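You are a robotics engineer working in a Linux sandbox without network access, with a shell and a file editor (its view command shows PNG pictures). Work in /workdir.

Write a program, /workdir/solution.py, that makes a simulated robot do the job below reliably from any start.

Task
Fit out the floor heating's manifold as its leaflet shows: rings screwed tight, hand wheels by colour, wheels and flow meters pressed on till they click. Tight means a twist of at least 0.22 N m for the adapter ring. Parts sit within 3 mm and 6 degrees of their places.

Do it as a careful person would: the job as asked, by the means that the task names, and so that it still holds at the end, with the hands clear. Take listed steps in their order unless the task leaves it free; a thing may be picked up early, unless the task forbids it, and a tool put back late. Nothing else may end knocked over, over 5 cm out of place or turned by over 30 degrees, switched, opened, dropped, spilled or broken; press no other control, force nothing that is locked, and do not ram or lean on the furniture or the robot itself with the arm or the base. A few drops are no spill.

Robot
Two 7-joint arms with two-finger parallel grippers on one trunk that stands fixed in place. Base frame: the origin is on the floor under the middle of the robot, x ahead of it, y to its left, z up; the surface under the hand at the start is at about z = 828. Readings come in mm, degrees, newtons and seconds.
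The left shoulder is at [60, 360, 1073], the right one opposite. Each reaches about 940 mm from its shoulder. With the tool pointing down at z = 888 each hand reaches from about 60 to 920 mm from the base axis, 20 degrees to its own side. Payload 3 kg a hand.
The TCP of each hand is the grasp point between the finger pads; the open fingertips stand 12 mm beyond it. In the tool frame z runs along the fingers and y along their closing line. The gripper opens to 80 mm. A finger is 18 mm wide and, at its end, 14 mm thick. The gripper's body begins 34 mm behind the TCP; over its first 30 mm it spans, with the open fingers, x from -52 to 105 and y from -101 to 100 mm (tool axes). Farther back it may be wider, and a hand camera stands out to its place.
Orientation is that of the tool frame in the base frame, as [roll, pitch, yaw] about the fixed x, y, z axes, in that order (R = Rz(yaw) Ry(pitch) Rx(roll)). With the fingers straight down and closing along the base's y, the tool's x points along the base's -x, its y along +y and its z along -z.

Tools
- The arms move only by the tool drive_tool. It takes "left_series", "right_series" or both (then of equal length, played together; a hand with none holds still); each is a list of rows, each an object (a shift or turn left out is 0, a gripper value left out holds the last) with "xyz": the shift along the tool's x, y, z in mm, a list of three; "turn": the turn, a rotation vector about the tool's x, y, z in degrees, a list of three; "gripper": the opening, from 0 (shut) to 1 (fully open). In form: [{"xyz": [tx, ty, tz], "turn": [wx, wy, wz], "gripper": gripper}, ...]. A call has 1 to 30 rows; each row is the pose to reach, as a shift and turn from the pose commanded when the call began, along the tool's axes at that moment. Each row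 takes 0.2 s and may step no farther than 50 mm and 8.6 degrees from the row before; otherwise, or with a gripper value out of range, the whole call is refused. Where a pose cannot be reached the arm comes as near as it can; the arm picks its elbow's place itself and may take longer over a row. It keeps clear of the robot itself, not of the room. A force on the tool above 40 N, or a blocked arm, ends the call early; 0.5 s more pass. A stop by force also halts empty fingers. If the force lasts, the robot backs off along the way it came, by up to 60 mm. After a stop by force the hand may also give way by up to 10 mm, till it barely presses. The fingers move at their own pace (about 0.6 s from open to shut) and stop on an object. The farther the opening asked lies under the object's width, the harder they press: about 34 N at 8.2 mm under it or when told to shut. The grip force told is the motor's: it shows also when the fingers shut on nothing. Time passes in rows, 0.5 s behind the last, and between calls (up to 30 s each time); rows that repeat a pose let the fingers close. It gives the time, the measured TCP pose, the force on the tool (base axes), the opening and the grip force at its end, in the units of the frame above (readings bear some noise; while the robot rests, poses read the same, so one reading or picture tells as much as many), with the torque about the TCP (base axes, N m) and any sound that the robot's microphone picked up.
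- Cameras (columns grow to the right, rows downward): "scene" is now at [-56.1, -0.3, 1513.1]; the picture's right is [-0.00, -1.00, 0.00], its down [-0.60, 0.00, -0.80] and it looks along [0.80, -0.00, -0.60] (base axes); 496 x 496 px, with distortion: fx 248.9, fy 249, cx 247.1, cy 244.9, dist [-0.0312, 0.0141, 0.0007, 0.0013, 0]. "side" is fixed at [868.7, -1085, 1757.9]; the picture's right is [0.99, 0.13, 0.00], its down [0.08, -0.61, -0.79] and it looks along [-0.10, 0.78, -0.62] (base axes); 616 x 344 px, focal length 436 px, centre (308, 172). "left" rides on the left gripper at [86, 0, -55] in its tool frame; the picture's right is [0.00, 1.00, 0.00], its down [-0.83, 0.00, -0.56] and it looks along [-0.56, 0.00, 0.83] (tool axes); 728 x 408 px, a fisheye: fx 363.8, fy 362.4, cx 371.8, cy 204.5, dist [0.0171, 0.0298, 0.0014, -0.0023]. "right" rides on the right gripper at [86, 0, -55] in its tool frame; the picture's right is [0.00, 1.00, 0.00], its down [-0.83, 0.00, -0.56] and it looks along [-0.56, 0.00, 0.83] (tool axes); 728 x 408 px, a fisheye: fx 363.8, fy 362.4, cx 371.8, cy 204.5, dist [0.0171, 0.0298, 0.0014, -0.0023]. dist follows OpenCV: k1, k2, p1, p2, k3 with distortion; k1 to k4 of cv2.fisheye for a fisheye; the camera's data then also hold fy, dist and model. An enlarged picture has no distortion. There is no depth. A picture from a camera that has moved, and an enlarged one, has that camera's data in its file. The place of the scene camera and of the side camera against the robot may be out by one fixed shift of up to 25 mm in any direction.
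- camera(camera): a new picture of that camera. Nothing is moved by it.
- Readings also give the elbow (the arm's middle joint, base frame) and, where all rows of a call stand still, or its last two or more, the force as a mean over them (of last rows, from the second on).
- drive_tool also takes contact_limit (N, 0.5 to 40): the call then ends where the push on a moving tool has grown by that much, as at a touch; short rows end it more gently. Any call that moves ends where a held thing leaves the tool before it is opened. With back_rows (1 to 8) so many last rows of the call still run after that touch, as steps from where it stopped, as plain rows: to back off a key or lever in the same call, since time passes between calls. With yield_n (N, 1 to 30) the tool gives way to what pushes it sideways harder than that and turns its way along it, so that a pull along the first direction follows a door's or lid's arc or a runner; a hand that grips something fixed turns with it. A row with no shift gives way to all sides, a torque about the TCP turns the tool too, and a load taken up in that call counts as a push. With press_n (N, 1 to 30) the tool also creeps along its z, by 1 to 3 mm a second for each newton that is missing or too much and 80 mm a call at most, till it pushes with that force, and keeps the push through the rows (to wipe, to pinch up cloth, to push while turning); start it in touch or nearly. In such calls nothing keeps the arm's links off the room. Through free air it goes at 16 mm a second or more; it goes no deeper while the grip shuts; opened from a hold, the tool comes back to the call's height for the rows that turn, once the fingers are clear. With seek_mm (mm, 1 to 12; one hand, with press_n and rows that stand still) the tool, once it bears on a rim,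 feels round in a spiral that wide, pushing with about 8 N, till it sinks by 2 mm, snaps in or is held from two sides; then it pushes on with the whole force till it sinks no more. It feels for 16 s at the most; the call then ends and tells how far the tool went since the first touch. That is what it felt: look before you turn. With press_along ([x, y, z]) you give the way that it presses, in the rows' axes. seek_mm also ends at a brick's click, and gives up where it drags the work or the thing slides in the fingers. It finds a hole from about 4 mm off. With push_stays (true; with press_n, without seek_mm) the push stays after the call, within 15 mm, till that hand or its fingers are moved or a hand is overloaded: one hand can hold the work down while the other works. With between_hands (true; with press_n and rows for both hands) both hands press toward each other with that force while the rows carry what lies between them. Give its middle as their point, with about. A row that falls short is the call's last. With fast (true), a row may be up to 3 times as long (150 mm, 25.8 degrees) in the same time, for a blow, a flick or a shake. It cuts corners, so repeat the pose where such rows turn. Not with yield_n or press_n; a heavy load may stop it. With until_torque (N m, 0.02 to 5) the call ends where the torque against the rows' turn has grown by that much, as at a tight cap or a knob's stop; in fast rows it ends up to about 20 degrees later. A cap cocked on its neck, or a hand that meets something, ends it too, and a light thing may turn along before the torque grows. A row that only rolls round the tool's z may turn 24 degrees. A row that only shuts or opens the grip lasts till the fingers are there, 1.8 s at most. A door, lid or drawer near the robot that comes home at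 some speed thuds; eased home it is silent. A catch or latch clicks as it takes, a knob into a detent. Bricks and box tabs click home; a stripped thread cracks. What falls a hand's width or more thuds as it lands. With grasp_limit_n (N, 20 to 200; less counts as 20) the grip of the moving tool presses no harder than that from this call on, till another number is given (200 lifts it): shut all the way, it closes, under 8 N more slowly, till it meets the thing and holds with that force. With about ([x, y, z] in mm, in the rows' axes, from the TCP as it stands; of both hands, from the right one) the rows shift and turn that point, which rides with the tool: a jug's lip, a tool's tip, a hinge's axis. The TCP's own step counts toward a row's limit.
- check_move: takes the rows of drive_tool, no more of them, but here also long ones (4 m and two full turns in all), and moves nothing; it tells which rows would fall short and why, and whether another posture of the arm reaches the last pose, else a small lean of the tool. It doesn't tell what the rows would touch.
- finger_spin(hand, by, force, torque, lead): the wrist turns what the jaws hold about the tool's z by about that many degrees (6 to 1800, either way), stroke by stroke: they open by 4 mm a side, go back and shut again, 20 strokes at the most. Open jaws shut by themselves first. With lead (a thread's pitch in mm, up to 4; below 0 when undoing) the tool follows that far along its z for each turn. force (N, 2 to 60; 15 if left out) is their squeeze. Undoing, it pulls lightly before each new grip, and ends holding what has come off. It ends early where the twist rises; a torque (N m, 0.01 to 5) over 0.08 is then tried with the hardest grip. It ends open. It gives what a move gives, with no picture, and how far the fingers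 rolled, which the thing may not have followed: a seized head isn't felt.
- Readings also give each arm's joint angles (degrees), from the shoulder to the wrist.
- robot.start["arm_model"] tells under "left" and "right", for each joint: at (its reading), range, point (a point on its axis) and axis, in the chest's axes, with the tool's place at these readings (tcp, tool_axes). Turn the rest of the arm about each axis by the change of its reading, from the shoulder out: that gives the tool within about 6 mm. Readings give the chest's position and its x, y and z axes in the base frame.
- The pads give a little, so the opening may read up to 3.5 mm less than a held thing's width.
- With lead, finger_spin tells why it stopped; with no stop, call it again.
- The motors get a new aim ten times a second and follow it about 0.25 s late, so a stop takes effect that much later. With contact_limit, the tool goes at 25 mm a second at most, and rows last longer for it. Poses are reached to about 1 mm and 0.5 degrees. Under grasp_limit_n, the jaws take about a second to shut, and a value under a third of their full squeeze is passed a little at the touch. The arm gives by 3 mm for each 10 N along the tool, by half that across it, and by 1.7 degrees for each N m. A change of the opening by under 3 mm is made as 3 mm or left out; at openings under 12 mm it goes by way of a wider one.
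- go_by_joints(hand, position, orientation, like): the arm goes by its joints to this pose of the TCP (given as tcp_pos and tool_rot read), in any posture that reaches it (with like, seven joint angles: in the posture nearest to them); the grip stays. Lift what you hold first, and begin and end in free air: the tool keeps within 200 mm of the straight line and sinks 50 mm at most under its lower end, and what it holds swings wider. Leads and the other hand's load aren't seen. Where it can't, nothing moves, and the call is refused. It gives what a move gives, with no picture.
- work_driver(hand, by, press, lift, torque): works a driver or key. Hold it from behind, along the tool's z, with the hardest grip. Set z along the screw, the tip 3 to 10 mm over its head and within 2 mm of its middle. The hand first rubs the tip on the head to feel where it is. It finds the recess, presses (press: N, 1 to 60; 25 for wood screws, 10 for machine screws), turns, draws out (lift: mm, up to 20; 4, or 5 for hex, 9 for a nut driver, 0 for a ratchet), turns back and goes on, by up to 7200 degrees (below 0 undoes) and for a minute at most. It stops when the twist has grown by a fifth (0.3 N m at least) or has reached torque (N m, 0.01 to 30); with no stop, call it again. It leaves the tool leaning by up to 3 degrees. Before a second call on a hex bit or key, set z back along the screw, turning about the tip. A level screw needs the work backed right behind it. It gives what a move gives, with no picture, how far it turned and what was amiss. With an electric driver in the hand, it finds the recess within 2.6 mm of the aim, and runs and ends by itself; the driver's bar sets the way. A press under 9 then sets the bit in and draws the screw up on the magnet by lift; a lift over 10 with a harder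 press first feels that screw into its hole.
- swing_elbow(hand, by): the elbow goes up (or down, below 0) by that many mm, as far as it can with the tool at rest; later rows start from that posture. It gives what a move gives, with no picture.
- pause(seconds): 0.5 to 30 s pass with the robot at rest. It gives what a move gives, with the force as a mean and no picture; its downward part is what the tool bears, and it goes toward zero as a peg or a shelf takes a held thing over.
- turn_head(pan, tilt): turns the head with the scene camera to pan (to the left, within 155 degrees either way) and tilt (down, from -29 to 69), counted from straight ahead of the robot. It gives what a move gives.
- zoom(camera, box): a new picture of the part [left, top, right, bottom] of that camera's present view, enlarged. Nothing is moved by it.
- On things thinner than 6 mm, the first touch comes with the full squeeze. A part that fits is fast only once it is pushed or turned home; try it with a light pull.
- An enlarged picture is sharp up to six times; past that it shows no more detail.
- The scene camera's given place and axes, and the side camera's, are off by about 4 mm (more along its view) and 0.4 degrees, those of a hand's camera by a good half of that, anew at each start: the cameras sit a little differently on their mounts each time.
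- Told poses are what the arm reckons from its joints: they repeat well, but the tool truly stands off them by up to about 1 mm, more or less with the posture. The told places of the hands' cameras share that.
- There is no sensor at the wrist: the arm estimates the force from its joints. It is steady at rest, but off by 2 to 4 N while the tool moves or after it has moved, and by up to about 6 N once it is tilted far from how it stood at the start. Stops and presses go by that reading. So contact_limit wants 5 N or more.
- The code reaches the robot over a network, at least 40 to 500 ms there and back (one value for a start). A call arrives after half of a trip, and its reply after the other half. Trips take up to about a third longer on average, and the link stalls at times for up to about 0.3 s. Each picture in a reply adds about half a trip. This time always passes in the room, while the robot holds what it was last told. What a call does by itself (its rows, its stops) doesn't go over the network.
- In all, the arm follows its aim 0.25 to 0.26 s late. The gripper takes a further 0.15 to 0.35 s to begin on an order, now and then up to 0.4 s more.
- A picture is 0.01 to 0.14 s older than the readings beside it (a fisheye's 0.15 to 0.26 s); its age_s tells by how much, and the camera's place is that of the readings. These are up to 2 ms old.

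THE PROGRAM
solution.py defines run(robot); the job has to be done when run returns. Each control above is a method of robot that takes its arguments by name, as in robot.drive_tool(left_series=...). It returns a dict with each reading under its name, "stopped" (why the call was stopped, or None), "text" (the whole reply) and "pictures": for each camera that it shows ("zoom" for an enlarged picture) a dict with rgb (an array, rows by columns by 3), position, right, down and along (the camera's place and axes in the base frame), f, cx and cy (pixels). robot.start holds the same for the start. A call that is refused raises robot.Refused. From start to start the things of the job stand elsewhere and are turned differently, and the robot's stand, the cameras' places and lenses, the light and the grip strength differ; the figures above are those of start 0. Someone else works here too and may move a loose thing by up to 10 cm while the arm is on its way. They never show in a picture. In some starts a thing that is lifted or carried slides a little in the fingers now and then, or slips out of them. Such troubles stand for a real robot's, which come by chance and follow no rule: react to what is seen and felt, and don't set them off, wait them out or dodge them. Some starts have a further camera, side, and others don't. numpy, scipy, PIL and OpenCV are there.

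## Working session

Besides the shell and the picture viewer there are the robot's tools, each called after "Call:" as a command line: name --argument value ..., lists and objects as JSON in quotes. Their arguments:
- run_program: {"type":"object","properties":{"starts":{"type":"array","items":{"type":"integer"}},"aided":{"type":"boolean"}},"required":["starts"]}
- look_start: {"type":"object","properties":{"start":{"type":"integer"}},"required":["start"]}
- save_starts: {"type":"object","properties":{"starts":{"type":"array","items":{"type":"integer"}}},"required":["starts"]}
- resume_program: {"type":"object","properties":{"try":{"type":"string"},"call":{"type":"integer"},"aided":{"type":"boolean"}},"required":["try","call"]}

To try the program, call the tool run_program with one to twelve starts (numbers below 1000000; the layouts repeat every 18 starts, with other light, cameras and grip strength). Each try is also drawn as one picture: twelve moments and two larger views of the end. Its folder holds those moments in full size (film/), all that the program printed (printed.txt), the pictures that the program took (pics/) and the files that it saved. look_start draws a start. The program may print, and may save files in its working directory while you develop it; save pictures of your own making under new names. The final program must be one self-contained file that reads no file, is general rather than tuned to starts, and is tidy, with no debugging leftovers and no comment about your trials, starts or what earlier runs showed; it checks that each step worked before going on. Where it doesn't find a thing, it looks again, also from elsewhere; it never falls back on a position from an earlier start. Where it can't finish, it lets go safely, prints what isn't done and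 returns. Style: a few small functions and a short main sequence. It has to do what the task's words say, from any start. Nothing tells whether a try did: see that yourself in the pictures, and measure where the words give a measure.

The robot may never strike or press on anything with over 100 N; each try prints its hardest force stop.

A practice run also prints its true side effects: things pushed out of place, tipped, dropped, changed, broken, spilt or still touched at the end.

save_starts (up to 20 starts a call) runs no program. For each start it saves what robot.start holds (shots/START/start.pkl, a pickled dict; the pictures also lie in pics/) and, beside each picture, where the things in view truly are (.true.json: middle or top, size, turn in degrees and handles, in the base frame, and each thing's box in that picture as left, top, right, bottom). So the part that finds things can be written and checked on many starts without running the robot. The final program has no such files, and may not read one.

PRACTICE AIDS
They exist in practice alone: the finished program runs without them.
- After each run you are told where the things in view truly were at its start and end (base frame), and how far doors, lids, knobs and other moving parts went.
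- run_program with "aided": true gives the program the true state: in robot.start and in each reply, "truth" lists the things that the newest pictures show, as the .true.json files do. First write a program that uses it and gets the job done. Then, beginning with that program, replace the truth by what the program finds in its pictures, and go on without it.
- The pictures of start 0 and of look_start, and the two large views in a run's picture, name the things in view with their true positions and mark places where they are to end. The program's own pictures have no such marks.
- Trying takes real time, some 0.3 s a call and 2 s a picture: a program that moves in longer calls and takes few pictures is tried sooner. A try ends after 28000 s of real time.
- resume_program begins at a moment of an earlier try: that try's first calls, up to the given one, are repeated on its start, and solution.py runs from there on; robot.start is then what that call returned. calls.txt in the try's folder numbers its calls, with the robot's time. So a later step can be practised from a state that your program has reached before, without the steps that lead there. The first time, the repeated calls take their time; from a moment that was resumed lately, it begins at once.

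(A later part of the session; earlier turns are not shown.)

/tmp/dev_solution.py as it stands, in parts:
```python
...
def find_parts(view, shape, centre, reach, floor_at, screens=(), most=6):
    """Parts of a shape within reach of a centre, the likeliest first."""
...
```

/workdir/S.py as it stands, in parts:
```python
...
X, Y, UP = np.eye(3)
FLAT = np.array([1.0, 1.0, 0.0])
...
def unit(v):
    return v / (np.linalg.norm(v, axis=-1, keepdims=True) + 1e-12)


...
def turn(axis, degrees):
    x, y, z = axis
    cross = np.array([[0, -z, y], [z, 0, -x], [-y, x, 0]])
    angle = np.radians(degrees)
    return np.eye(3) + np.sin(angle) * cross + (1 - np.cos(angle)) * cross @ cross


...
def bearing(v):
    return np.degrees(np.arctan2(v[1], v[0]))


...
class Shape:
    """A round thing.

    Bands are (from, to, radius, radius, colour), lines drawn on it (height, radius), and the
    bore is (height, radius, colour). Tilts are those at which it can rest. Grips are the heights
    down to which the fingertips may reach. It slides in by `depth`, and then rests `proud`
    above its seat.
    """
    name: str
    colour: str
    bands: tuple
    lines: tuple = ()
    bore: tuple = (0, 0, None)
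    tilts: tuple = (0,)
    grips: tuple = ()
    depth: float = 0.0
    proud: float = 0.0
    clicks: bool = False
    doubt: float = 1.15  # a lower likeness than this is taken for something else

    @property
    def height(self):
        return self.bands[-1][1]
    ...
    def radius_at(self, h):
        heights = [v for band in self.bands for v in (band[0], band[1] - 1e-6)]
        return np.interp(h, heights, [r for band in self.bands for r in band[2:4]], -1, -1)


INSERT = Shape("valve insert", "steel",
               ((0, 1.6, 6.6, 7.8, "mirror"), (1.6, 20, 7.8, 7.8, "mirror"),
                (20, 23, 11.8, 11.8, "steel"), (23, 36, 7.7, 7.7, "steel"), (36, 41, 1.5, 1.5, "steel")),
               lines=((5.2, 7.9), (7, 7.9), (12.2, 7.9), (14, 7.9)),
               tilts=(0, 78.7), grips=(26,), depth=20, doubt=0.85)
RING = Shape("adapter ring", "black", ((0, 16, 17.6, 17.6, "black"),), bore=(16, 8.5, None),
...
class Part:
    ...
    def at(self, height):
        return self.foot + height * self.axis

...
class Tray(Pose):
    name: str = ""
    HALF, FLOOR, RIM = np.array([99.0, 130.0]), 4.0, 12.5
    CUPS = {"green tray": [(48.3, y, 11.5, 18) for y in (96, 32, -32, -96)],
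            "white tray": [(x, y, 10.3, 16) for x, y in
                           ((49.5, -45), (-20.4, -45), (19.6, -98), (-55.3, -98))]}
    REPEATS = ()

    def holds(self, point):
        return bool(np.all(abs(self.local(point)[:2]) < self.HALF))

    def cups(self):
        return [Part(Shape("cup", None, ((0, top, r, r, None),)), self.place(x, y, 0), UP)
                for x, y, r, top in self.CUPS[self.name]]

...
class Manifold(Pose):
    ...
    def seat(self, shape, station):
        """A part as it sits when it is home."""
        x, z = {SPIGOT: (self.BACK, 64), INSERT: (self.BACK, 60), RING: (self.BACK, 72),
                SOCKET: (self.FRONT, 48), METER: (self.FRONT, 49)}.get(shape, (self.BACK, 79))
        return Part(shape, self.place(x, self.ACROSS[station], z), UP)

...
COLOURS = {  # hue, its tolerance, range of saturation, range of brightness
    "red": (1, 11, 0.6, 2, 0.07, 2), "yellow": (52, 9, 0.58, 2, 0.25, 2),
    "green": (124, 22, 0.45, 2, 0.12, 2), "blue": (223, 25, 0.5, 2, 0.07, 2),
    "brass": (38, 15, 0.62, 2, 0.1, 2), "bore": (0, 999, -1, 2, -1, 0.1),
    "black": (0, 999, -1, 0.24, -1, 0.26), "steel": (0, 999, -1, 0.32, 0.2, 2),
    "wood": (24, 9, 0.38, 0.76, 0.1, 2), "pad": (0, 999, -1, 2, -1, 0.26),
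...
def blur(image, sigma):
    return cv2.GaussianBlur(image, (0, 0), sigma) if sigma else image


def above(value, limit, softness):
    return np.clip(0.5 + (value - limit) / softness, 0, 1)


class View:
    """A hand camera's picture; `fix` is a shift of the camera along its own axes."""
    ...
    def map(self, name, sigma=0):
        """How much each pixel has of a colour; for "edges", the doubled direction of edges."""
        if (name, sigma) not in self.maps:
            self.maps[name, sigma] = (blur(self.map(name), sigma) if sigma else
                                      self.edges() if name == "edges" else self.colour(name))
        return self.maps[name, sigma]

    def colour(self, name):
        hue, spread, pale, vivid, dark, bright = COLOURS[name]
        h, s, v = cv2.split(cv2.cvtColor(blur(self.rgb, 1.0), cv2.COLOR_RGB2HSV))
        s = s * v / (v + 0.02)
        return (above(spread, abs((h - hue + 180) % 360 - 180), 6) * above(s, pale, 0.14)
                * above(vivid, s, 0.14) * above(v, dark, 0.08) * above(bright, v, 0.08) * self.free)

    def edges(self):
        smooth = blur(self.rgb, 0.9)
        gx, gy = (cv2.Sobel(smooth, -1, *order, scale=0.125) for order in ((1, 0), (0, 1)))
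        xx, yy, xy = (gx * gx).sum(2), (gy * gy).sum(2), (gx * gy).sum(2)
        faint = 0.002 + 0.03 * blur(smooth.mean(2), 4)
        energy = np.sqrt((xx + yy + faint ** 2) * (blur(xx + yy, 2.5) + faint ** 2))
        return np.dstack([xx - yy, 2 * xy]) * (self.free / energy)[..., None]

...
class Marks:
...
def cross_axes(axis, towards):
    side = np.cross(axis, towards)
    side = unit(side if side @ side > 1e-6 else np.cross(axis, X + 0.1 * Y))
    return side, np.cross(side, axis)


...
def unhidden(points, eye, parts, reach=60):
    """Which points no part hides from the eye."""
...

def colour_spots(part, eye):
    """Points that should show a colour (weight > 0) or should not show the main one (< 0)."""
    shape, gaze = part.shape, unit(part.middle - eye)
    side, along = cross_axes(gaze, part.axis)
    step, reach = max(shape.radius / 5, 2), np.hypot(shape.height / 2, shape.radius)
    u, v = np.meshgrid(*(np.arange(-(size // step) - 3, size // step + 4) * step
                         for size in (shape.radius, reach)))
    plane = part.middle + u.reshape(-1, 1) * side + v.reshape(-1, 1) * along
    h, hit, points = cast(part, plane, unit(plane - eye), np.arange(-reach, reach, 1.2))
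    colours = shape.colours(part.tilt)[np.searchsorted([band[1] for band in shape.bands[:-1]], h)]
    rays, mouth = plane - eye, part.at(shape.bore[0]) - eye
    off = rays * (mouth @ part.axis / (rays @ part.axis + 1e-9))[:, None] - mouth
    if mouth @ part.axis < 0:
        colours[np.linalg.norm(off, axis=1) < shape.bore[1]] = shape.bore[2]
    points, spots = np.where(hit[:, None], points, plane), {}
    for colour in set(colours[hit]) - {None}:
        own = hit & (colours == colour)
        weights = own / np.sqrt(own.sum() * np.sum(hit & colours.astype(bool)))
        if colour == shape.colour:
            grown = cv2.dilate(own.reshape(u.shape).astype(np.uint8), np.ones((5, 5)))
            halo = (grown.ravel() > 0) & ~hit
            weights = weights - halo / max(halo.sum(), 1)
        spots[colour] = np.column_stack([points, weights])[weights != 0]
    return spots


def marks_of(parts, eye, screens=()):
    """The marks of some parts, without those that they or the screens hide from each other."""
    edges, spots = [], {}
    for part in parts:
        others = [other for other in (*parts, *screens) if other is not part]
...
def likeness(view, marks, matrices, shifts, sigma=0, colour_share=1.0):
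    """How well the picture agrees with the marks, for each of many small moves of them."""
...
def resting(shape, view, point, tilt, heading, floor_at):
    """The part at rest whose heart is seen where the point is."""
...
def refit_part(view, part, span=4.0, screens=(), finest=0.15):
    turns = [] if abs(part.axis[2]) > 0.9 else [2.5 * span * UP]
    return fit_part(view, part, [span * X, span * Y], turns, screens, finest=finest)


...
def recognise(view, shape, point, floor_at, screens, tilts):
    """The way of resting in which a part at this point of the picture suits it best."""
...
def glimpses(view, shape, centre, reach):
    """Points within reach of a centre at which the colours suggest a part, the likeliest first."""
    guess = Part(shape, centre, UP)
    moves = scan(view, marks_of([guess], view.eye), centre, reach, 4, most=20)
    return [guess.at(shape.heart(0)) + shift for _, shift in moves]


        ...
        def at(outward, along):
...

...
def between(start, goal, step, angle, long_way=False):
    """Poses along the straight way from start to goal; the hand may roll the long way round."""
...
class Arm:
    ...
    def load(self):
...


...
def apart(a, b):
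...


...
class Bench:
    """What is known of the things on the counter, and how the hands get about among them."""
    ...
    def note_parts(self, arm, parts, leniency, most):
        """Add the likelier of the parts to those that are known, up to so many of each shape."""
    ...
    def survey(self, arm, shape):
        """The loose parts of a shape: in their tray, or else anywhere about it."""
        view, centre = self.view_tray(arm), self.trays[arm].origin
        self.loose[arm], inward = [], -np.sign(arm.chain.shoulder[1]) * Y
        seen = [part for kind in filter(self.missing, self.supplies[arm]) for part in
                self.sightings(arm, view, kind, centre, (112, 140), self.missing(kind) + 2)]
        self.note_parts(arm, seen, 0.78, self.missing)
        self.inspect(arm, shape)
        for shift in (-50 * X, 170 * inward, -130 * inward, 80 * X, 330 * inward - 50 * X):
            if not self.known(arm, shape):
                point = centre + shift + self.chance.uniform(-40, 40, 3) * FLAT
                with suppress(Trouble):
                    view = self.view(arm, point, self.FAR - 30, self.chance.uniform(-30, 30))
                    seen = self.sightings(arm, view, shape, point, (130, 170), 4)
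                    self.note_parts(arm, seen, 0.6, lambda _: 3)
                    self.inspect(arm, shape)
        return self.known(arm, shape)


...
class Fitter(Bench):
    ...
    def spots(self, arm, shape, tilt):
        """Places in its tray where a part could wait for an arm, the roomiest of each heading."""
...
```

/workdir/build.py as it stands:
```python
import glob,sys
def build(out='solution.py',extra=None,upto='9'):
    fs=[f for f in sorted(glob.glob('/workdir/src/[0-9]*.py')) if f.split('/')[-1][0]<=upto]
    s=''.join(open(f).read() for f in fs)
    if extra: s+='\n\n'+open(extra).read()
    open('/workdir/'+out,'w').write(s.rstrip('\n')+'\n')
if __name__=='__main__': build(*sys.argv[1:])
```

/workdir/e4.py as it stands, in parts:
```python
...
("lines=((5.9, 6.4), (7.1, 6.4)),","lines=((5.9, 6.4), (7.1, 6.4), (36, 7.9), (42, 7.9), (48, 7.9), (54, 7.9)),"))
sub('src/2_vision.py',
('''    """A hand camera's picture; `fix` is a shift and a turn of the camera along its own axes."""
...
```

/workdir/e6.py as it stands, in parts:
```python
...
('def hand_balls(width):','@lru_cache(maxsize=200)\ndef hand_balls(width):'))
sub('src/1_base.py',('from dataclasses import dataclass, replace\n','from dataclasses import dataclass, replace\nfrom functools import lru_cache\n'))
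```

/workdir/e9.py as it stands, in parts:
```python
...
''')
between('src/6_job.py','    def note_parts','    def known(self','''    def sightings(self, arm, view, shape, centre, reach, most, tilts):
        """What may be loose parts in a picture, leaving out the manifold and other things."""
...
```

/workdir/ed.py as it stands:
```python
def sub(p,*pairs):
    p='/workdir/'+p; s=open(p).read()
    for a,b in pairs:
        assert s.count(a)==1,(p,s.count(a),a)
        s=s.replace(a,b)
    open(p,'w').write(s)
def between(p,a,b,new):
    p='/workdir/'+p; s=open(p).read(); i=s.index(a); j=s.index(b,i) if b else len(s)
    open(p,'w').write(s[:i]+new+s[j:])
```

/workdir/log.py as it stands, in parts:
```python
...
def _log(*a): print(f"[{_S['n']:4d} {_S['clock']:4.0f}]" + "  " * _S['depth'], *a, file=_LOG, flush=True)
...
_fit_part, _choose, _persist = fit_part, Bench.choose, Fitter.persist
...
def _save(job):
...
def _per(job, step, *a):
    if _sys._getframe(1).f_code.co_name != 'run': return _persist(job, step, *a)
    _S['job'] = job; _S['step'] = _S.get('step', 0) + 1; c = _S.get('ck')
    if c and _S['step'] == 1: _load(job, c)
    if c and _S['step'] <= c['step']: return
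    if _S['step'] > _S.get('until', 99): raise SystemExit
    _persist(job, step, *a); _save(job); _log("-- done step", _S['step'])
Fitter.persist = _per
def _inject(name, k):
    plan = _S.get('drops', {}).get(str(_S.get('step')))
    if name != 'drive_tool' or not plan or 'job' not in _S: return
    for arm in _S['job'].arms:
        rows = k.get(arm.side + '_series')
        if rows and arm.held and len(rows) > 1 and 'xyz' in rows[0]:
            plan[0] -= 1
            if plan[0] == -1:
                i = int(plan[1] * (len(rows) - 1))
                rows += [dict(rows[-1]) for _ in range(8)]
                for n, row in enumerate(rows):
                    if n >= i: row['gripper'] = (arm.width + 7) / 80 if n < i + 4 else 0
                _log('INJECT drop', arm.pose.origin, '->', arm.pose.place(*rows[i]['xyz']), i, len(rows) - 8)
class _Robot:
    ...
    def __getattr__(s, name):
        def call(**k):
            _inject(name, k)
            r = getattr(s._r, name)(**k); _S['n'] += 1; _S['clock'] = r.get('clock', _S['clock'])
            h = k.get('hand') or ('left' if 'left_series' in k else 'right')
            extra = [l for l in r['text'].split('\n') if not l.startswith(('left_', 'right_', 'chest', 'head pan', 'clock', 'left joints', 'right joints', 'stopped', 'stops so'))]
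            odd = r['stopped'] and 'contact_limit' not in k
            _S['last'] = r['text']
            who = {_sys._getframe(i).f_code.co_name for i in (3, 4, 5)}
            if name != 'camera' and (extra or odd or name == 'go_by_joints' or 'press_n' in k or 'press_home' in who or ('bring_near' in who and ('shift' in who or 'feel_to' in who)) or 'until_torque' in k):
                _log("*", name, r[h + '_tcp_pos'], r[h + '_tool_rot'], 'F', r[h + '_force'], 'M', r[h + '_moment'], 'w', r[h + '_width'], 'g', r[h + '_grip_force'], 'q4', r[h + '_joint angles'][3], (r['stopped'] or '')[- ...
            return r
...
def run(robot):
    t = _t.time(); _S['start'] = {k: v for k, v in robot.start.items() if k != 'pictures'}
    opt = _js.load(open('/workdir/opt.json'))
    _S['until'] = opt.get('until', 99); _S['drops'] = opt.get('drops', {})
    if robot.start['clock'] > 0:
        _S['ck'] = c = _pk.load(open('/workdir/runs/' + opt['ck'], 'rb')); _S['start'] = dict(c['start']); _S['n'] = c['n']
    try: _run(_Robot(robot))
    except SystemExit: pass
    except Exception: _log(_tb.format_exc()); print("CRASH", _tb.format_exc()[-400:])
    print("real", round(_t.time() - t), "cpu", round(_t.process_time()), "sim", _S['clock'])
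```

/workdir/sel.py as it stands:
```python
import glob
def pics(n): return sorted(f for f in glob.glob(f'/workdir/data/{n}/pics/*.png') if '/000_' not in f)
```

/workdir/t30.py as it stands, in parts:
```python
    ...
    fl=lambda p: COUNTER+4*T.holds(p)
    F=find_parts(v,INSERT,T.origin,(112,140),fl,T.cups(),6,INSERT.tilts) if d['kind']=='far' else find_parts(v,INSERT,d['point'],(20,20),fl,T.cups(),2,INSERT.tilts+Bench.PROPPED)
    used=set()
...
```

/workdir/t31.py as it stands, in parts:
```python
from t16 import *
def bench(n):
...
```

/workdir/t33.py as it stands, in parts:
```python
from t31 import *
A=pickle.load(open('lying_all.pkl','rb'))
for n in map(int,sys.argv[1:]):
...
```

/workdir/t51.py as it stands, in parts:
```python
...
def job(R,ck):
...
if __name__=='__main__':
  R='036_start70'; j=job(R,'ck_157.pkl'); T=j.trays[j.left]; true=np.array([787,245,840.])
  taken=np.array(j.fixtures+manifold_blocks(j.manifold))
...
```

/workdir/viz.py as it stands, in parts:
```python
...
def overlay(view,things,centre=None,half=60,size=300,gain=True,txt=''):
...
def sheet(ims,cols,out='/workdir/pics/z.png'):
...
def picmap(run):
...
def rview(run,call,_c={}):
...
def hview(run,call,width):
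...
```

View /workdir/runs/037_start76/film.png

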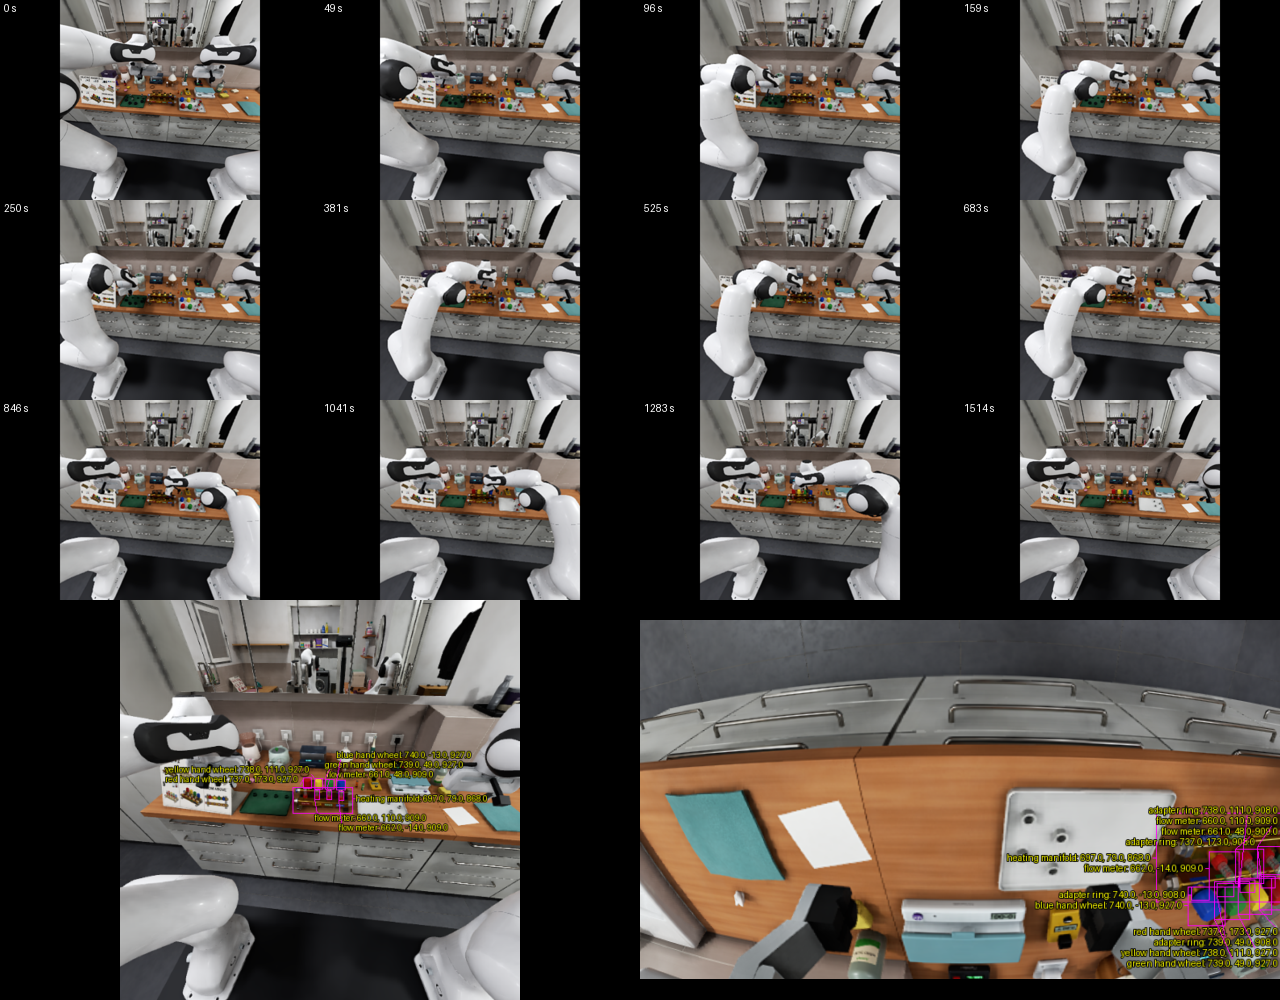

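```bash
cd /workdir && grep -n "fit flow\|survey\|pick \|choose lay\|TROUBLE\|set_jaws 0\|see/held\|feel_to True\|sightings" runs/037_start76/log.txt | awk -F'[][]' '$2+0>115 && $2+0<175 || $2+0>630' | cut -c1-200
```

```text
71:[ 117  178]     see/pick d[2.8 0.3 0. ] turn 0.0 s0.02
72:[ 117  178]     TROUBLE the valve insert is no longer where it was 
74:[ 122  185]   sightings val[645. 444.]t79b-168:1.01 r20
75:[ 122  185]   survey ada[660. 480.]t0:1.71 ada[611. 419.]t0:1.65 ada[618. 357.]t0:1.64 ada[655. 296.]t0:1.57 val[664. 448.]t79:1.01
76:[ 122  185]   pick left <opt 2.4 at [639.9 441.4 850.2] h27 lean25 span23+14>
77:[ 124  190]     see/pick d[-0.2  0.5  0. ] turn 12.4 s0.71
79:[ 132  201]     set_jaws 0 w22.6 F[0.9 0.5 3. ]
81:[ 135  206]     see/held d[-0.2 -0.  -0. ] foot[-0.3  0.  -0.2] turn 0.6 s0.41
82:[ 135  206]     choose lay the valve insert down <opt 1.8 at [655.7 418.2 850.2] h19 lean26 span23+10>
85:[ 145  224]   sightings val[659. 427.]t79b9:1.00 r20
86:[ 145  224]   survey ada[660. 480.]t0:1.83 ada[611. 419.]t0:1.71 ada[618. 358.]t0:1.61 ada[655. 296.]t0:1.49 val[639. 423.]t79:1.00
87:[ 145  224]   pick left <opt 2.6 at [655.  424.9 845.9] h24 lean0 span23+14>
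88:[ 147  228]     see/pick d[ 0.7 -0.5  0. ] turn 0.2 s1.00
90:[ 155  239]     set_jaws 0 w22.7 F[0.7 0.8 0.7]
92:[ 158  242]     see/held d[-0.2  0.  -0.6] foot[-0.2  0.  -0.6] turn -0.0 s0.69
93:[ 158  242]     choose lay the valve insert down <opt 1.9 at [664.  421.5 846.5] h-159 lean0 span23+10>
94:[ 162  254]     feel_to True miss [ 0.4 -0.6  1.7] F[0.  0.7 0.9]
96:[ 170  267]   sightings val[660. 419.]t79b-174:0.99 r20
97:[ 170  267]   survey ada[660. 479.]t0:1.78 ada[611. 419.]t0:1.77 ada[655. 296.]t0:1.58 ada[618. 358.]t0:1.57 val[680. 421.]t79:0.99
98:[ 170  267]   pick left <opt 4.7 at [641.9 417.2 853.5] h6 lean28 span15+16>
99:[ 172  271]     see/pick d[ 1.2 -0.2  0. ] turn 0.6 s1.02
333:[ 632 1060]   sightings flo[ 718. -350.]t97b9:1.32 r20
334:[ 634 1063]   sightings flo[ 587. -279.]t97b60:1.19 r20
335:[ 636 1066]   sightings flo[ 646. -315.]t97b146:1.17 r20
336:[ 636 1066]   survey flo[ 752. -272.]t97:1.29 flo[ 687. -355.]t97:1.32 flo[ 571. -306.]t97:1.19 flo[ 672. -333.]t97:1.17
337:[ 636 1066]   pick right <opt 1.3 at [ 657.4 -322.9  848.7] h-34 lean0 span24+14>
338:[ 638 1071]     see/pick d[-0.4 -0.3  0. ] turn 0.3 s1.31
340:[ 644 1080]     set_jaws 0 w23.8 F[0.3 1.3 0. ]
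342:[ 647 1083]     see/held d[0.6 0.  0.1] foot[0.4 0.  1. ] turn -1.7 s0.57
343:[ 647 1083]     choose lay the flow meter down <opt 4.3 at [ 704.2 -214.2  848.2] h-16 lean2 span24+10>
344:[ 650 1092]     feel_to True miss [-0.4  0.1  2.3] F[-1.4  0.8 -1.2]
346:[ 657 1101]   sightings flo[ 692. -206.]t97b166:1.44 r20
347:[ 659 1103]   sightings flo[ 717. -351.]t97b8:1.29 r20
348:[ 661 1106]   sightings flo[ 748. -303.]t97b-97:1.25 r20
349:[ 663 1109]   sightings flo[ 587. -279.]t97b60:1.21 r20
350:[ 663 1109]   survey flo[ 722. -213.]t97:1.44 flo[ 687. -355.]t97:1.29 flo[ 752. -272.]t97:1.25 flo[ 571. -306.]t97:1.21
351:[ 663 1109]   pick right <opt 7.5 at [ 676.3 -201.9  850.3] h166 lean46 span16+16>
352:[ 666 1118]     see/pick d[-0.6 -0.6  0. ] turn 1.0 s1.20
354:[ 674 1129]     set_jaws 0 w15.2 F[-1.  -0.2  1.6]
358:[ 678 1137]     see/held d[0.2 0.1 0.2] foot[ 0.7  0.4 -0.2] turn -1.1 s0.45
361:[ 685 1147]     see/held d[0.4 0.2 0.7] foot[0.8 0.4 0.7] turn -0.7 s0.56
362:[ 686 1149]     feel_to True miss [ 0.   0.6 20. ] F[-2.7  0.4  1.3]
376:[ 699 1165] fit flow meter 1
377:[ 703 1172]   sightings flo[ 748. -302.]t97b-97:1.25 r20
378:[ 705 1174]   sightings flo[ 717. -349.]t97b10:1.33 r20
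379:[ 707 1177]   sightings flo[ 586. -279.]t97b60:1.18 r20
380:[ 707 1177]   survey flo[ 752. -271.]t97:1.25 flo[ 686. -355.]t97:1.33 flo[ 570. -306.]t97:1.18
381:[ 707 1177]   pick right <opt 3.4 at [ 578.4 -292.   853.8] h60 lean25 span24+14>
382:[ 709 1184]     see/pick d[2.1 1.8 0. ] turn 0.2 s1.51
384:[ 715 1198]     set_jaws 0 w28.0 F[-4.8  2.5 13.1]
386:[ 716 1200]     TROUBLE the fingers have not got the flow meter 
387:[ 717 1201] fit flow meter 1
388:[ 721 1208]   sightings flo[ 721. -354.]t97b14:1.38 r20
389:[ 723 1210]   sightings flo[ 749. -302.]t97b-96:1.23 r20
390:[ 725 1214]   sightings flo[ 593. -281.]t97b61:1.24 r20
391:[ 725 1214]   survey flo[ 691. -362.]t97:1.38 flo[ 752. -272.]t97:1.23 flo[ 578. -308.]t97:1.24
392:[ 725 1214]   pick right <opt 2.0 at [ 716.5 -356.6  847.5] h-1 lean0 span27+14>
393:[ 727 1218]     see/pick d[0.  0.5 0. ] turn 0.7 s1.44
395:[ 733 1232]     set_jaws 0 w26.4 F[-1.3 -1.4  1.5]
397:[ 736 1235]     see/held d[0.4 0.  0.3] foot[0.4 0.  0.2] turn -0.1 s0.14
398:[ 736 1235]     choose lay the flow meter down <opt 4.3 at [ 670.9 -216.3  847.2] h89 lean0 span27+10>
399:[ 739 1244]     feel_to True miss [-0.2 -0.3  4. ] F[-1.8 -0.7 -0.2]
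401:[ 746 1255]   sightings flo[ 621. -288.]t97b87:1.23 r20
402:[ 748 1258]   sightings flo[ 671. -213.]t97b93:1.25 r20
403:[ 750 1260]   sightings flo[ 739. -300.]t97b-92:1.33 r20
404:[ 750 1260]   survey flo[ 619. -319.]t97:1.23 flo[ 672. -244.]t97:1.25 flo[ 740. -269.]t97:1.33
405:[ 750 1260]   pick right <opt 7.0 at [ 669.9 -196.8  850.1] h93 lean52 span16+16>
406:[ 753 1268]     see/pick d[ 0.4 -1.2  0. ] turn 0.7 s1.43
408:[ 759 1277]     set_jaws 0 w15.2 F[-1.4  2.   0.7]
412:[ 762 1283]     see/held d[0.4 0.2 0.4] foot[0.5 0.3 0.3] turn -0.3 s0.44
415:[ 769 1292]     see/held d[0.4 0.2 0.2] foot[0.7 0.4 0.2] turn -0.6 s0.56
416:[ 770 1294]     feel_to True miss [ 0.1  0.4 19.3] F[-2.1  2.   0.9]
431:[ 784 1311] fit flow meter 2
432:[ 788 1318]   sightings flo[ 620. -288.]t97b87:1.25 r20
433:[ 790 1321]   sightings flo[ 739. -301.]t97b-92:1.31 r20
434:[ 790 1321]   survey flo[ 619. -319.]t97:1.25 flo[ 740. -270.]t97:1.31
435:[ 790 1321]   pick right <opt 3.3 at [ 738.  -301.5  846.3] h13 lean0 span64+14>
436:[ 792 1325]     see/pick d[0.6 0.7 0. ] turn 0.3 s1.48
438:[ 800 1337]     set_jaws 0 w62.2 F[ 0.2  1.  -0.3]
440:[ 803 1340]     see/held d[-0.5 -0.   0.6] foot[-0.6  0.   0.7] turn -0.1 s0.65
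441:[ 803 1340]     choose lay the flow meter down <opt 4.4 at [ 642.6 -180.7  845.6] h32 lean0 span64+10>
442:[ 806 1348]     feel_to True miss [-0.1  0.   2.8] F[-0.2 -0.2 -0.7]
444:[ 813 1357]   sightings flo[ 650. -180.]t97b-77:1.32 r20
445:[ 815 1360]   sightings flo[ 621. -289.]t97b87:1.24 r20
446:[ 815 1360]   survey flo[ 643. -149.]t97:1.32 flo[ 619. -319.]t97:1.24
447:[ 815 1360]   pick right <opt 7.1 at [ 653.6 -195.7  850.1] h-77 lean52 span16+16>
448:[ 817 1366]     see/pick d[-1.1  1.7  0. ] turn 0.2 s1.37
450:[ 825 1377]     set_jaws 0 w15.2 F[ 0.4  0.5 -1.8]
454:[ 829 1384]     see/held d[0.7 0.3 1. ] foot[1.  0.4 0.7] turn -0.9 s0.46
457:[ 835 1393]     see/held d[0.1 0.  0.9] foot[0.3 0.1 0.9] turn -0.4 s0.57
458:[ 836 1395]     feel_to True miss [ 0.5  0.4 19.3] F[-2.6  1.   1. ]
473:[ 850 1412] fit flow meter 3
474:[ 854 1418]   sightings flo[ 621. -289.]t97b88:1.24 r20
475:[ 854 1418]   survey flo[ 619. -320.]t97:1.24
476:[ 854 1418]   pick right <opt 3.5 at [ 618.9 -302.   848.7] h73 lean0 span27+14>
477:[ 856 1424]     see/pick d[0.  0.2 0. ] turn 1.3 s1.40
479:[ 862 1433]     set_jaws 0 w25.9 F[-0.5  0.4 -0.7]
481:[ 865 1437]     see/held d[0.6 0.  0.7] foot[0.7 0.  1.4] turn 1.2 s0.54
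482:[ 865 1437]     choose lay the flow meter down <opt 4.3 at [ 669.9 -224.6  847.7] h89 lean1 span27+10>
483:[ 868 1447]     feel_to True miss [ 0.7 -0.4  2.6] F[-1.5  1.7 -0.9]
485:[ 875 1458]   sightings flo[ 668. -211.]t97b103:1.36 r20
486:[ 875 1458]   survey flo[ 675. -241.]t97:1.36
487:[ 875 1458]   pick right <opt 7.2 at [ 664.  -195.4  850.3] h103 lean46 span16+16>
488:[ 878 1465]     see/pick d[ 0.2 -0.2  0. ] turn 1.3 s1.42
490:[ 884 1474]     set_jaws 0 w15.1 F[-1.5  2.3  2.2]
494:[ 887 1480]     see/held d[ 0.1  0.1 -0.3] foot[ 0.3  0.3 -0.6] turn -0.6 s0.48
497:[ 895 1492]     see/held d[0.3 0.3 0.1] foot[0.6 0.5 0.1] turn -0.7 s0.58
498:[ 896 1494]     feel_to True miss [-0.2  0.6 19.3] F[-2.1 -0.3  0.4]
```

```bash
cd /workdir && python3 - <<'E'
from viz import *
R='037_start76'
ims=[overlay(rview(R,k),[],np.array(c,float),70,330,txt=str(k)) for k,c in ((707,(586,-279,845)),(709,(586,-279,845)),(725,(586,-279,845)),(727,(720,-354,845)),(122,(645,444,845)),(124,(645,444,845)),(145,(659,427,845)))]
ims.append(cv2.resize(np.array(Image.open(picmap(R)[736]).convert('RGB'))[100:408,200:508],(330,330)))
sheet(ims,4)
E
```

```text
(no output)
```

View /workdir/pics/z.png

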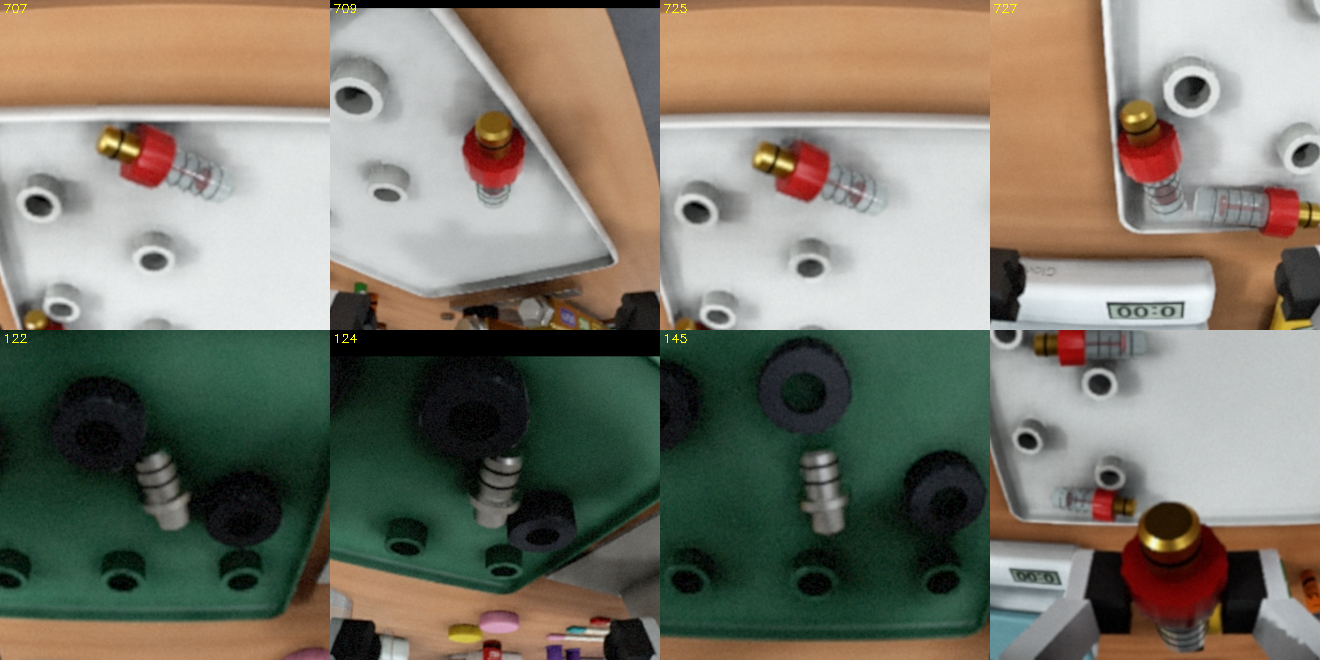

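```bash
cd /workdir && cat > t54.py <<'E'
from t51 import *
R='037_start76'; j=job(R,'ck_113.pkl'); T=j.trays[j.left]; ims=[]
def split(v,p,screens=()):
    m=marks_of([p],v.eye,screens); I=np.eye(3)[None]; z=np.zeros((1,3))
    e=likeness(v,m,I,z,0,0)[0]; return e,likeness(v,m,I,z)[0]-e
for k,c,b in ((122,(645,444),20),(124,(645,444),20),(145,(659,427),9),(147,(659,427),9),(170,(660,419),186)):
    v,h=hview(R,k,80)
    for flip in (0,180):
        best=None
        for db in (-20,-10,0,10,20):
            g=resting(INSERT,v,np.array([*c,843.]),78.7,b+flip+db,j.floor_at); p=refit_part(v,refit_part(v,g,8),2)
            if best is None or p.score>best.score: best=p
        ims.append(overlay(v,[best],np.array([*c,843.]),40,280,txt=f'{k} b{bearing(best.axis):.0f} s{best.score:.2f} '+'%.2f %.2f'%split(v,best)))
sheet(ims[::2]+ims[1::2],5)
E
python3 t54.py
```

```text
(no output)
```

View /workdir/pics/z.png

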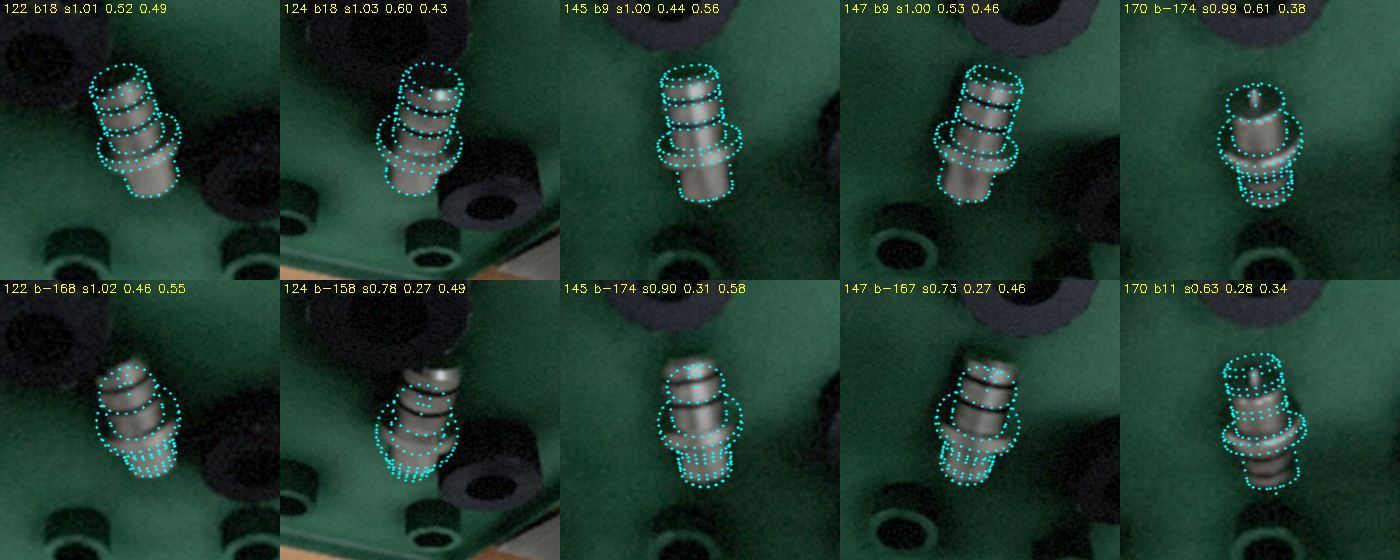

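```bash
cd /workdir && cp -r src src_bak_037 && cat > e10.py <<'E'
from ed import *
sub('src/1_base.py',
('''    Bands are (from, to, radius, radius, colour), lines drawn on it (height, radius), and the
    bore is (height, radius, colour). Tilts are those at which it can rest. Grips are the heights
    down to which the fingertips may reach. It slides in by `depth`, and then rests `proud`
    above its seat.''','''    Bands are (from, to, radius, radius, colour), lines drawn on it (height, radius), and the
    bore is (height, radius, colour). Seals are the heights of black O-rings that tell its ends
    apart. Tilts are those at which it can rest. Grips are the heights down to which the
    fingertips may reach. It slides in by `depth`, and then rests `proud` above its seat.'''),
('    tilts: tuple = (0,)\n','    seals: tuple = ()\n    tilts: tuple = (0,)\n'),
('(12.2, 7.9), (14, 7.9)),\n','(12.2, 7.9), (14, 7.9)), seals=(6.1, 13.1),\n'))
sub('src/2_vision.py',
('''        """How much each pixel has of a colour; for "edges", the doubled direction of edges."""
        if (name, sigma) not in self.maps:
            self.maps[name, sigma] = (blur(self.map(name), sigma) if sigma else
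                                      self.edges() if name == "edges" else self.colour(name))
''','''        """How much each pixel has of a colour, or of "edges" or "stripes"."""
        if (name, sigma) not in self.maps:
            self.maps[name, sigma] = (blur(self.map(name), sigma) if sigma else
                                      self.colour(name) if name in COLOURS else getattr(self, name)())
'''),
('''    def edges(self):
''','''    def stripes(self):
        """Where there is a thin dark line on a lighter ground."""
        grey = blur(self.rgb.mean(2), 0.7)
        ground = cv2.morphologyEx(grey, cv2.MORPH_CLOSE, np.ones((7, 7)))
        return above((ground - grey) / (ground + 0.05), 0.22, 0.25) * self.free

    def edges(self):
        """The strength of edges, as vectors at twice the angle across them."""
'''),
('''        spots[colour] = np.column_stack([points, weights])[weights != 0]
''','''        spots[colour] = np.column_stack([points, weights])[weights != 0]
    if shape.seals and part.tilt > 20:
        front = unit(np.cross(part.axis, np.cross(part.axis, gaze)))
        spots["stripes"] = np.array([
            [*part.at(h + off) + shape.radius_at(h) * turn(part.axis, angle) @ front, weight / 14]
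            for h in shape.seals for angle in range(-45, 46, 15)
            for off, weight in ((0, 1), (-3.2, -0.5), (3.2, -0.5))])
'''))
E
python3 e10.py && cat > t55.py <<'E'
from t51 import *
import S
A=pickle.load(open('lying_all.pkl','rb')); cases=[]
for d in A:
    T=Tray(*d['tray'],name='green tray'); v=View(d['pic'],d['fix'])
    for c,t,b in d['lab']:
        if t>70 and b is not None and T.holds(c) and (d['kind']=='far' or np.linalg.norm(c-d['point'])<3): cases.append((d['kind'],v,c,b,832))
for k,c,b in ((122,(645,444),20),(124,(645,444),20),(145,(659,427),9),(147,(659,427),9),(170,(660,419),186)): cases.append(('76',hview('037_start76',k,80)[0],np.array([*c,844.]),b,832))
for k in (177,179,181,183,185,189,191,193,318,320,322): cases.append(('70',hview('036_start70',k,80)[0],np.array([787,245,840.]),152,828))
res={}
for kind,v,c,b,fl in cases[int(sys.argv[1])::2]:
    row=[]
    for sh in (replace(INSERT,seals=()),INSERT):
        for flip in (0,180):
            row.append(max(refit_part(v,refit_part(v,resting(sh,v,c,78.7,b+flip+db,lambda p:fl),7,(),1),2).score for db in (-12,12)))
    res.setdefault(kind,[]).append(row)
for k,r in res.items():
    r=np.array(r); print(k,len(r),'\n old true',np.sort(r[:,0])[:7],np.median(r[:,0]).round(2),'margin',np.sort(r[:,0]-r[:,1])[:7],'\n new true',np.sort(r[:,2])[:7],np.median(r[:,2]).round(2),'margin',np.sort(r[:,2]-r[:,3])[:7],'rev',np.sort(r[:,3])[-3:])
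E
python3 build.py S.py; (python3 t55.py 0 > o1.txt 2>&1 & sleep 2; python3 t55.py 1 > o2.txt 2>&1; wait); cat o1.txt o2.txt
```

```text
far 35 
 old true [0.71 0.8  0.82 0.82 0.83 0.83 0.84] 0.95 margin [0.05 0.07 0.08 0.1  0.15 0.17 0.17] 
 new true [0.59 0.6  0.62 0.66 0.68 0.77 0.81] 1.04 margin [0.14 0.14 0.14 0.18 0.21 0.25 0.28] rev [0.6  0.64 0.65]
near 16 
 old true [0.96 0.97 1.07 1.08 1.09 1.09 1.12] 1.14 margin [0.25 0.25 0.26 0.26 0.3  0.32 0.32] 
 new true [1.19 1.21 1.26 1.27 1.27 1.29 1.3 ] 1.33 margin [0.58 0.59 0.62 0.66 0.67 0.7  0.7 ] rev [0.66 0.71 0.71]
76 3 
 old true [0.99 1.   1.  ] 1.0 margin [-0.01  0.11  0.36] 
 new true [1.21 1.22 1.25] 1.22 margin [0.51 0.61 0.71] rev [0.5  0.6  0.74]
70 5 
 old true [0.59 0.64 0.66 0.72 0.92] 0.66 margin [0.12 0.15 0.17 0.23 0.36] 
 new true [0.63 0.63 0.74 0.87 1.14] 0.74 margin [0.16 0.28 0.33 0.4  0.63] rev [0.47 0.47 0.51]
far 37 
 old true [0.81 0.82 0.82 0.82 0.84 0.85 0.85] 0.97 margin [-0.05  0.02  0.04  0.1   0.11  0.14  0.15] 
 new true [0.75 0.85 0.88 0.89 0.94 0.94 0.96] 1.09 margin [0.31 0.32 0.34 0.36 0.36 0.38 0.39] rev [0.66 0.7  0.83]
near 14 
 old true [1.03 1.04 1.06 1.1  1.12 1.12 1.12] 1.13 margin [0.26 0.26 0.27 0.3  0.33 0.34 0.36] 
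 new true [1.04 1.07 1.21 1.27 1.31 1.32 1.32] 1.32 margin [0.37 0.44 0.65 0.65 0.66 0.69 0.72] rev [0.66 0.67 0.71]
76 2 
 old true [0.85 0.99] 0.92 margin [0.07 0.26] 
 new true [1.26 1.32] 1.29 margin [0.75 0.78] rev [0.51 0.54]
70 6 
 old true [0.55 0.56 0.6  0.63 0.64 1.05] 0.61 margin [0.08 0.13 0.16 0.19 0.2  0.53] 
 new true [0.62 0.64 0.65 0.66 0.78 1.37] 0.65 margin [0.18 0.26 0.27 0.28 0.31 0.98] rev [0.4  0.43 0.47]
```

```bash
cd /workdir && cat > e11.py <<'E'
from ed import *
sub('src/2_vision.py',
('''        front = unit(np.cross(part.axis, np.cross(part.axis, gaze)))
        spots["stripes"] = np.array([
            [*part.at(h + off) + shape.radius_at(h) * turn(part.axis, angle) @ front, weight / 14]
            for h in shape.seals for angle in range(-45, 46, 15)
            for off, weight in ((0, 1), (-3.2, -0.5), (3.2, -0.5))])
''','''        spots["stripes"] = seal_spots(part, eye)
'''),
('''def colour_spots(part, eye):''','''def seal_spots(part, eye):
    """Points on a part's O-rings (weight > 0) and beside them; they count less from end on."""
    front = cross_axes(part.axis, eye - part.middle)[1]
    share = (front @ unit(eye - part.middle)) ** 2 / 14
    rows = np.array([[*part.at(h + off) + part.shape.radius_at(h) * turn(part.axis, angle) @ front,
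                      weight * share] for h in part.shape.seals for angle in range(-45, 46, 15)
                     for off, weight in ((0, 1), (-3.2, -0.5), (3.2, -0.5))])
    return rows[unhidden(rows[:, :3], eye, [part])]


def colour_spots(part, eye):'''))
sub('src/6_job.py',("self.note_parts(arm, seen, 0.78, self.missing)","self.note_parts(arm, seen, 0.72, self.missing)"))
E
python3 e11.py; python3 build.py S.py; (python3 t55.py 0 > o1.txt 2>&1 & sleep 2; python3 t55.py 1 > o2.txt 2>&1; wait); grep -v old o1.txt o2.txt -h
```

```text
far 35 
 new true [0.6  0.6  0.66 0.68 0.74 0.79 0.81] 1.02 margin [0.07 0.08 0.2  0.25 0.25 0.26 0.27] rev [0.61 0.65 0.66]
near 16 
 new true [1.13 1.18 1.18 1.22 1.25 1.26 1.27] 1.3 margin [0.54 0.56 0.56 0.6  0.62 0.63 0.64] rev [0.69 0.71 0.71]
76 3 
 new true [1.14 1.2  1.21] 1.2 margin [0.32 0.5  0.63] rev [0.51 0.7  0.89]
70 5 
 new true [0.63 0.64 0.71 0.79 1.08] 0.71 margin [0.17 0.28 0.3  0.33 0.57] rev [0.46 0.47 0.51]
far 37 
 new true [0.74 0.75 0.86 0.89 0.89 0.94 0.95] 1.06 margin [0.26 0.28 0.28 0.3  0.32 0.34 0.37] rev [0.7  0.71 0.94]
near 14 
 new true [1.05 1.08 1.19 1.24 1.26 1.27 1.27] 1.29 margin [0.4  0.5  0.55 0.59 0.65 0.65 0.67] rev [0.67 0.72 0.8 ]
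76 2 
 new true [1.24 1.25] 1.25 margin [0.51 0.65] rev [0.59 0.74]
70 6 
 new true [0.54 0.63 0.63 0.64 0.7  1.29] 0.64 margin [0.09 0.24 0.24 0.25 0.25 0.89] rev [0.4  0.45 0.46]
```

```bash
cd /workdir && cat > e12.py <<'E'
from ed import *
between('src/2_vision.py','def seal_spots','def colour_spots','''def seal_spots(part, eye):
    """Points on the O-rings of a part (weight > 0) and beside them (< 0)."""
    front = cross_axes(part.axis, eye - part.middle)[1]
    return np.array([[*part.at(h + off) + part.shape.radius_at(h) * turn(part.axis, angle) @ front,
                      weight / 14] for h in part.shape.seals for angle in range(-45, 46, 15)
                     for off, weight in ((0, 1), (-3.2, -0.5), (3.2, -0.5))])


''')
sub('t30.py',("F=find_parts(v,INSERT,T.origin,(112,140),fl,T.cups(),6,INSERT.tilts) if d['kind']=='far' else find_parts(v,INSERT,d['point'],(20,20),fl,T.cups(),2,INSERT.tilts+Bench.PROPPED)",
"F=[recognise(v,INSERT,p,fl,T.cups(),INSERT.tilts) for p in glimpses(v,INSERT,T.origin+4*UP,(112,140))[:6]] if d['kind']=='far' else [recognise(v,INSERT,p,fl,T.cups(),INSERT.tilts+Bench.PROPPED) for p in glimpses(v,INSERT,d['point']*FLAT+832*UP,(20,20))[:2]]"))
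E
python3 e12.py; python3 build.py S.py; (python3 t30.py far > o1.txt 2>&1 & sleep 2; python3 t30.py near > o2.txt 2>&1; wait); cat o1.txt o2.txt;  python3 t31.py $(seq 0 17) | cut -c1-32
```

```text
stand 66 ok 66.0 scores ok [1.12 1.17 1.19 1.19 1.2  1.2 ] 1.48 bad []
lying 72 ok 66.0 scores ok [0.6  0.66 0.67 0.75 0.76 0.8 ] 1.05 bad [0.65 0.65 0.67 0.85 0.92 0.97]
lean 6 ok 0.0 scores ok [] 0.83 bad [0.66 0.76 0.82 0.83 0.92 1.1 ]
false [0.72 0.67 0.67 0.67 0.67 0.59 0.39 0.39] t 26.714614868164062
stand 15 ok 15.0 scores ok [1.41 1.42 1.53 1.54 1.54 1.54] 1.55 bad []
lying 30 ok 30.0 scores ok [1.   1.08 1.19 1.2  1.22 1.25] 1.33 bad []
lean 3 ok 3.0 scores ok [1.04 1.17 1.49] 1.17 bad []
false [] t 36.62436842918396
0 val 1.60 1.57 1.45 1.26 ada 2.
1 val 1.52 1.49 1.43 1.33 ada 2.
2 val 1.43 1.39 1.34 1.01 ada 2.
3 val 1.52 1.54 1.51 1.21 ada 2.
4 val 1.66 1.55 1.41 1.29 ada 2.
5 val 1.66 1.79 1.29 1.19 ada 2.
6 val 1.50 1.36 1.41 1.27 ada 2.
7 val 1.59 1.52 1.36 1.39 ada 2.
8 val 1.52 1.52 1.42 1.33 ada 1.
9 val 1.73 1.53 1.49 1.37 ada 2.
10 val 1.57 1.45 1.31 1.18 ada 2
11 val 1.52 1.44 1.39 1.15 ada 2
12 val 1.58 1.44 1.49 1.32 ada 2
13 val 1.64 1.57 1.50 1.37 ada 1
14 val 1.86 1.63 1.38 1.22 ada 2
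15 val 1.61 1.54 1.52 1.41 ada 2
16 val 1.36 1.37 1.38 1.09 ada 2
17 val 1.80 1.42 1.07 1.12 ada 2
```

```bash
cd /workdir && python3 - <<'E'
from ed import *
sub('log.py',("    _persist(job, step, *a); _save(job); _log(\"-- done step\", _S['step'])","""    try: _persist(job, step, *a)
    except Trouble as e:
        if not _S['drops']: raise
        _log("-- GAVE UP step", _S['step'], e); print("GAVE UP", _S['step'], e); return
    _save(job); _log("-- done step", _S['step'])"""),
("            _S['last'] = r['text']","""            _S['last'] = r['text']
            if name == 'camera' and _S.get('dropped') and r.get('truth'):
                t = [t for t in r['truth'] if t['name'] == _S['dropped'] and t['centre'][2] < 900]
                if t: _log('TRUTH', [(np.round(x['centre']), np.round(x['size'])) for x in t]); _S['dropped'] = None"""),
("                _log('INJECT drop',","                _S['dropped'] = arm.held.shape.name; _log('INJECT drop',"))
import json
json.dump({"drops":{"3":[1,.4],"4":[0,.6],"5":[1,.7],"6":[0,.9],"7":[0,.8],"8":[1,.3],"9":[1,.7],"10":[2,.6],
 "15":[0,.8],"16":[1,.3],"17":[1,.7],"18":[2,.5],"19":[0,.8],"20":[1,.3],"21":[1,.6],"22":[0,.5]}},open('opt.json','w'))
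E
head -c 600 shots/0/*left*.true.json 2>/dev/null || ls shots/0 shots/0/*; python3 build.py solution.py log.py
```

```text
shots/0/start.pkl

shots/0:
pics
start.pkl

shots/0/pics:
000_left.json
000_left.png
000_left.true.json
000_right.json
000_right.png
000_right.true.json
000_scene.json
000_scene.png
000_scene.true.json
000_side.json
000_side.png
000_side.true.json
```

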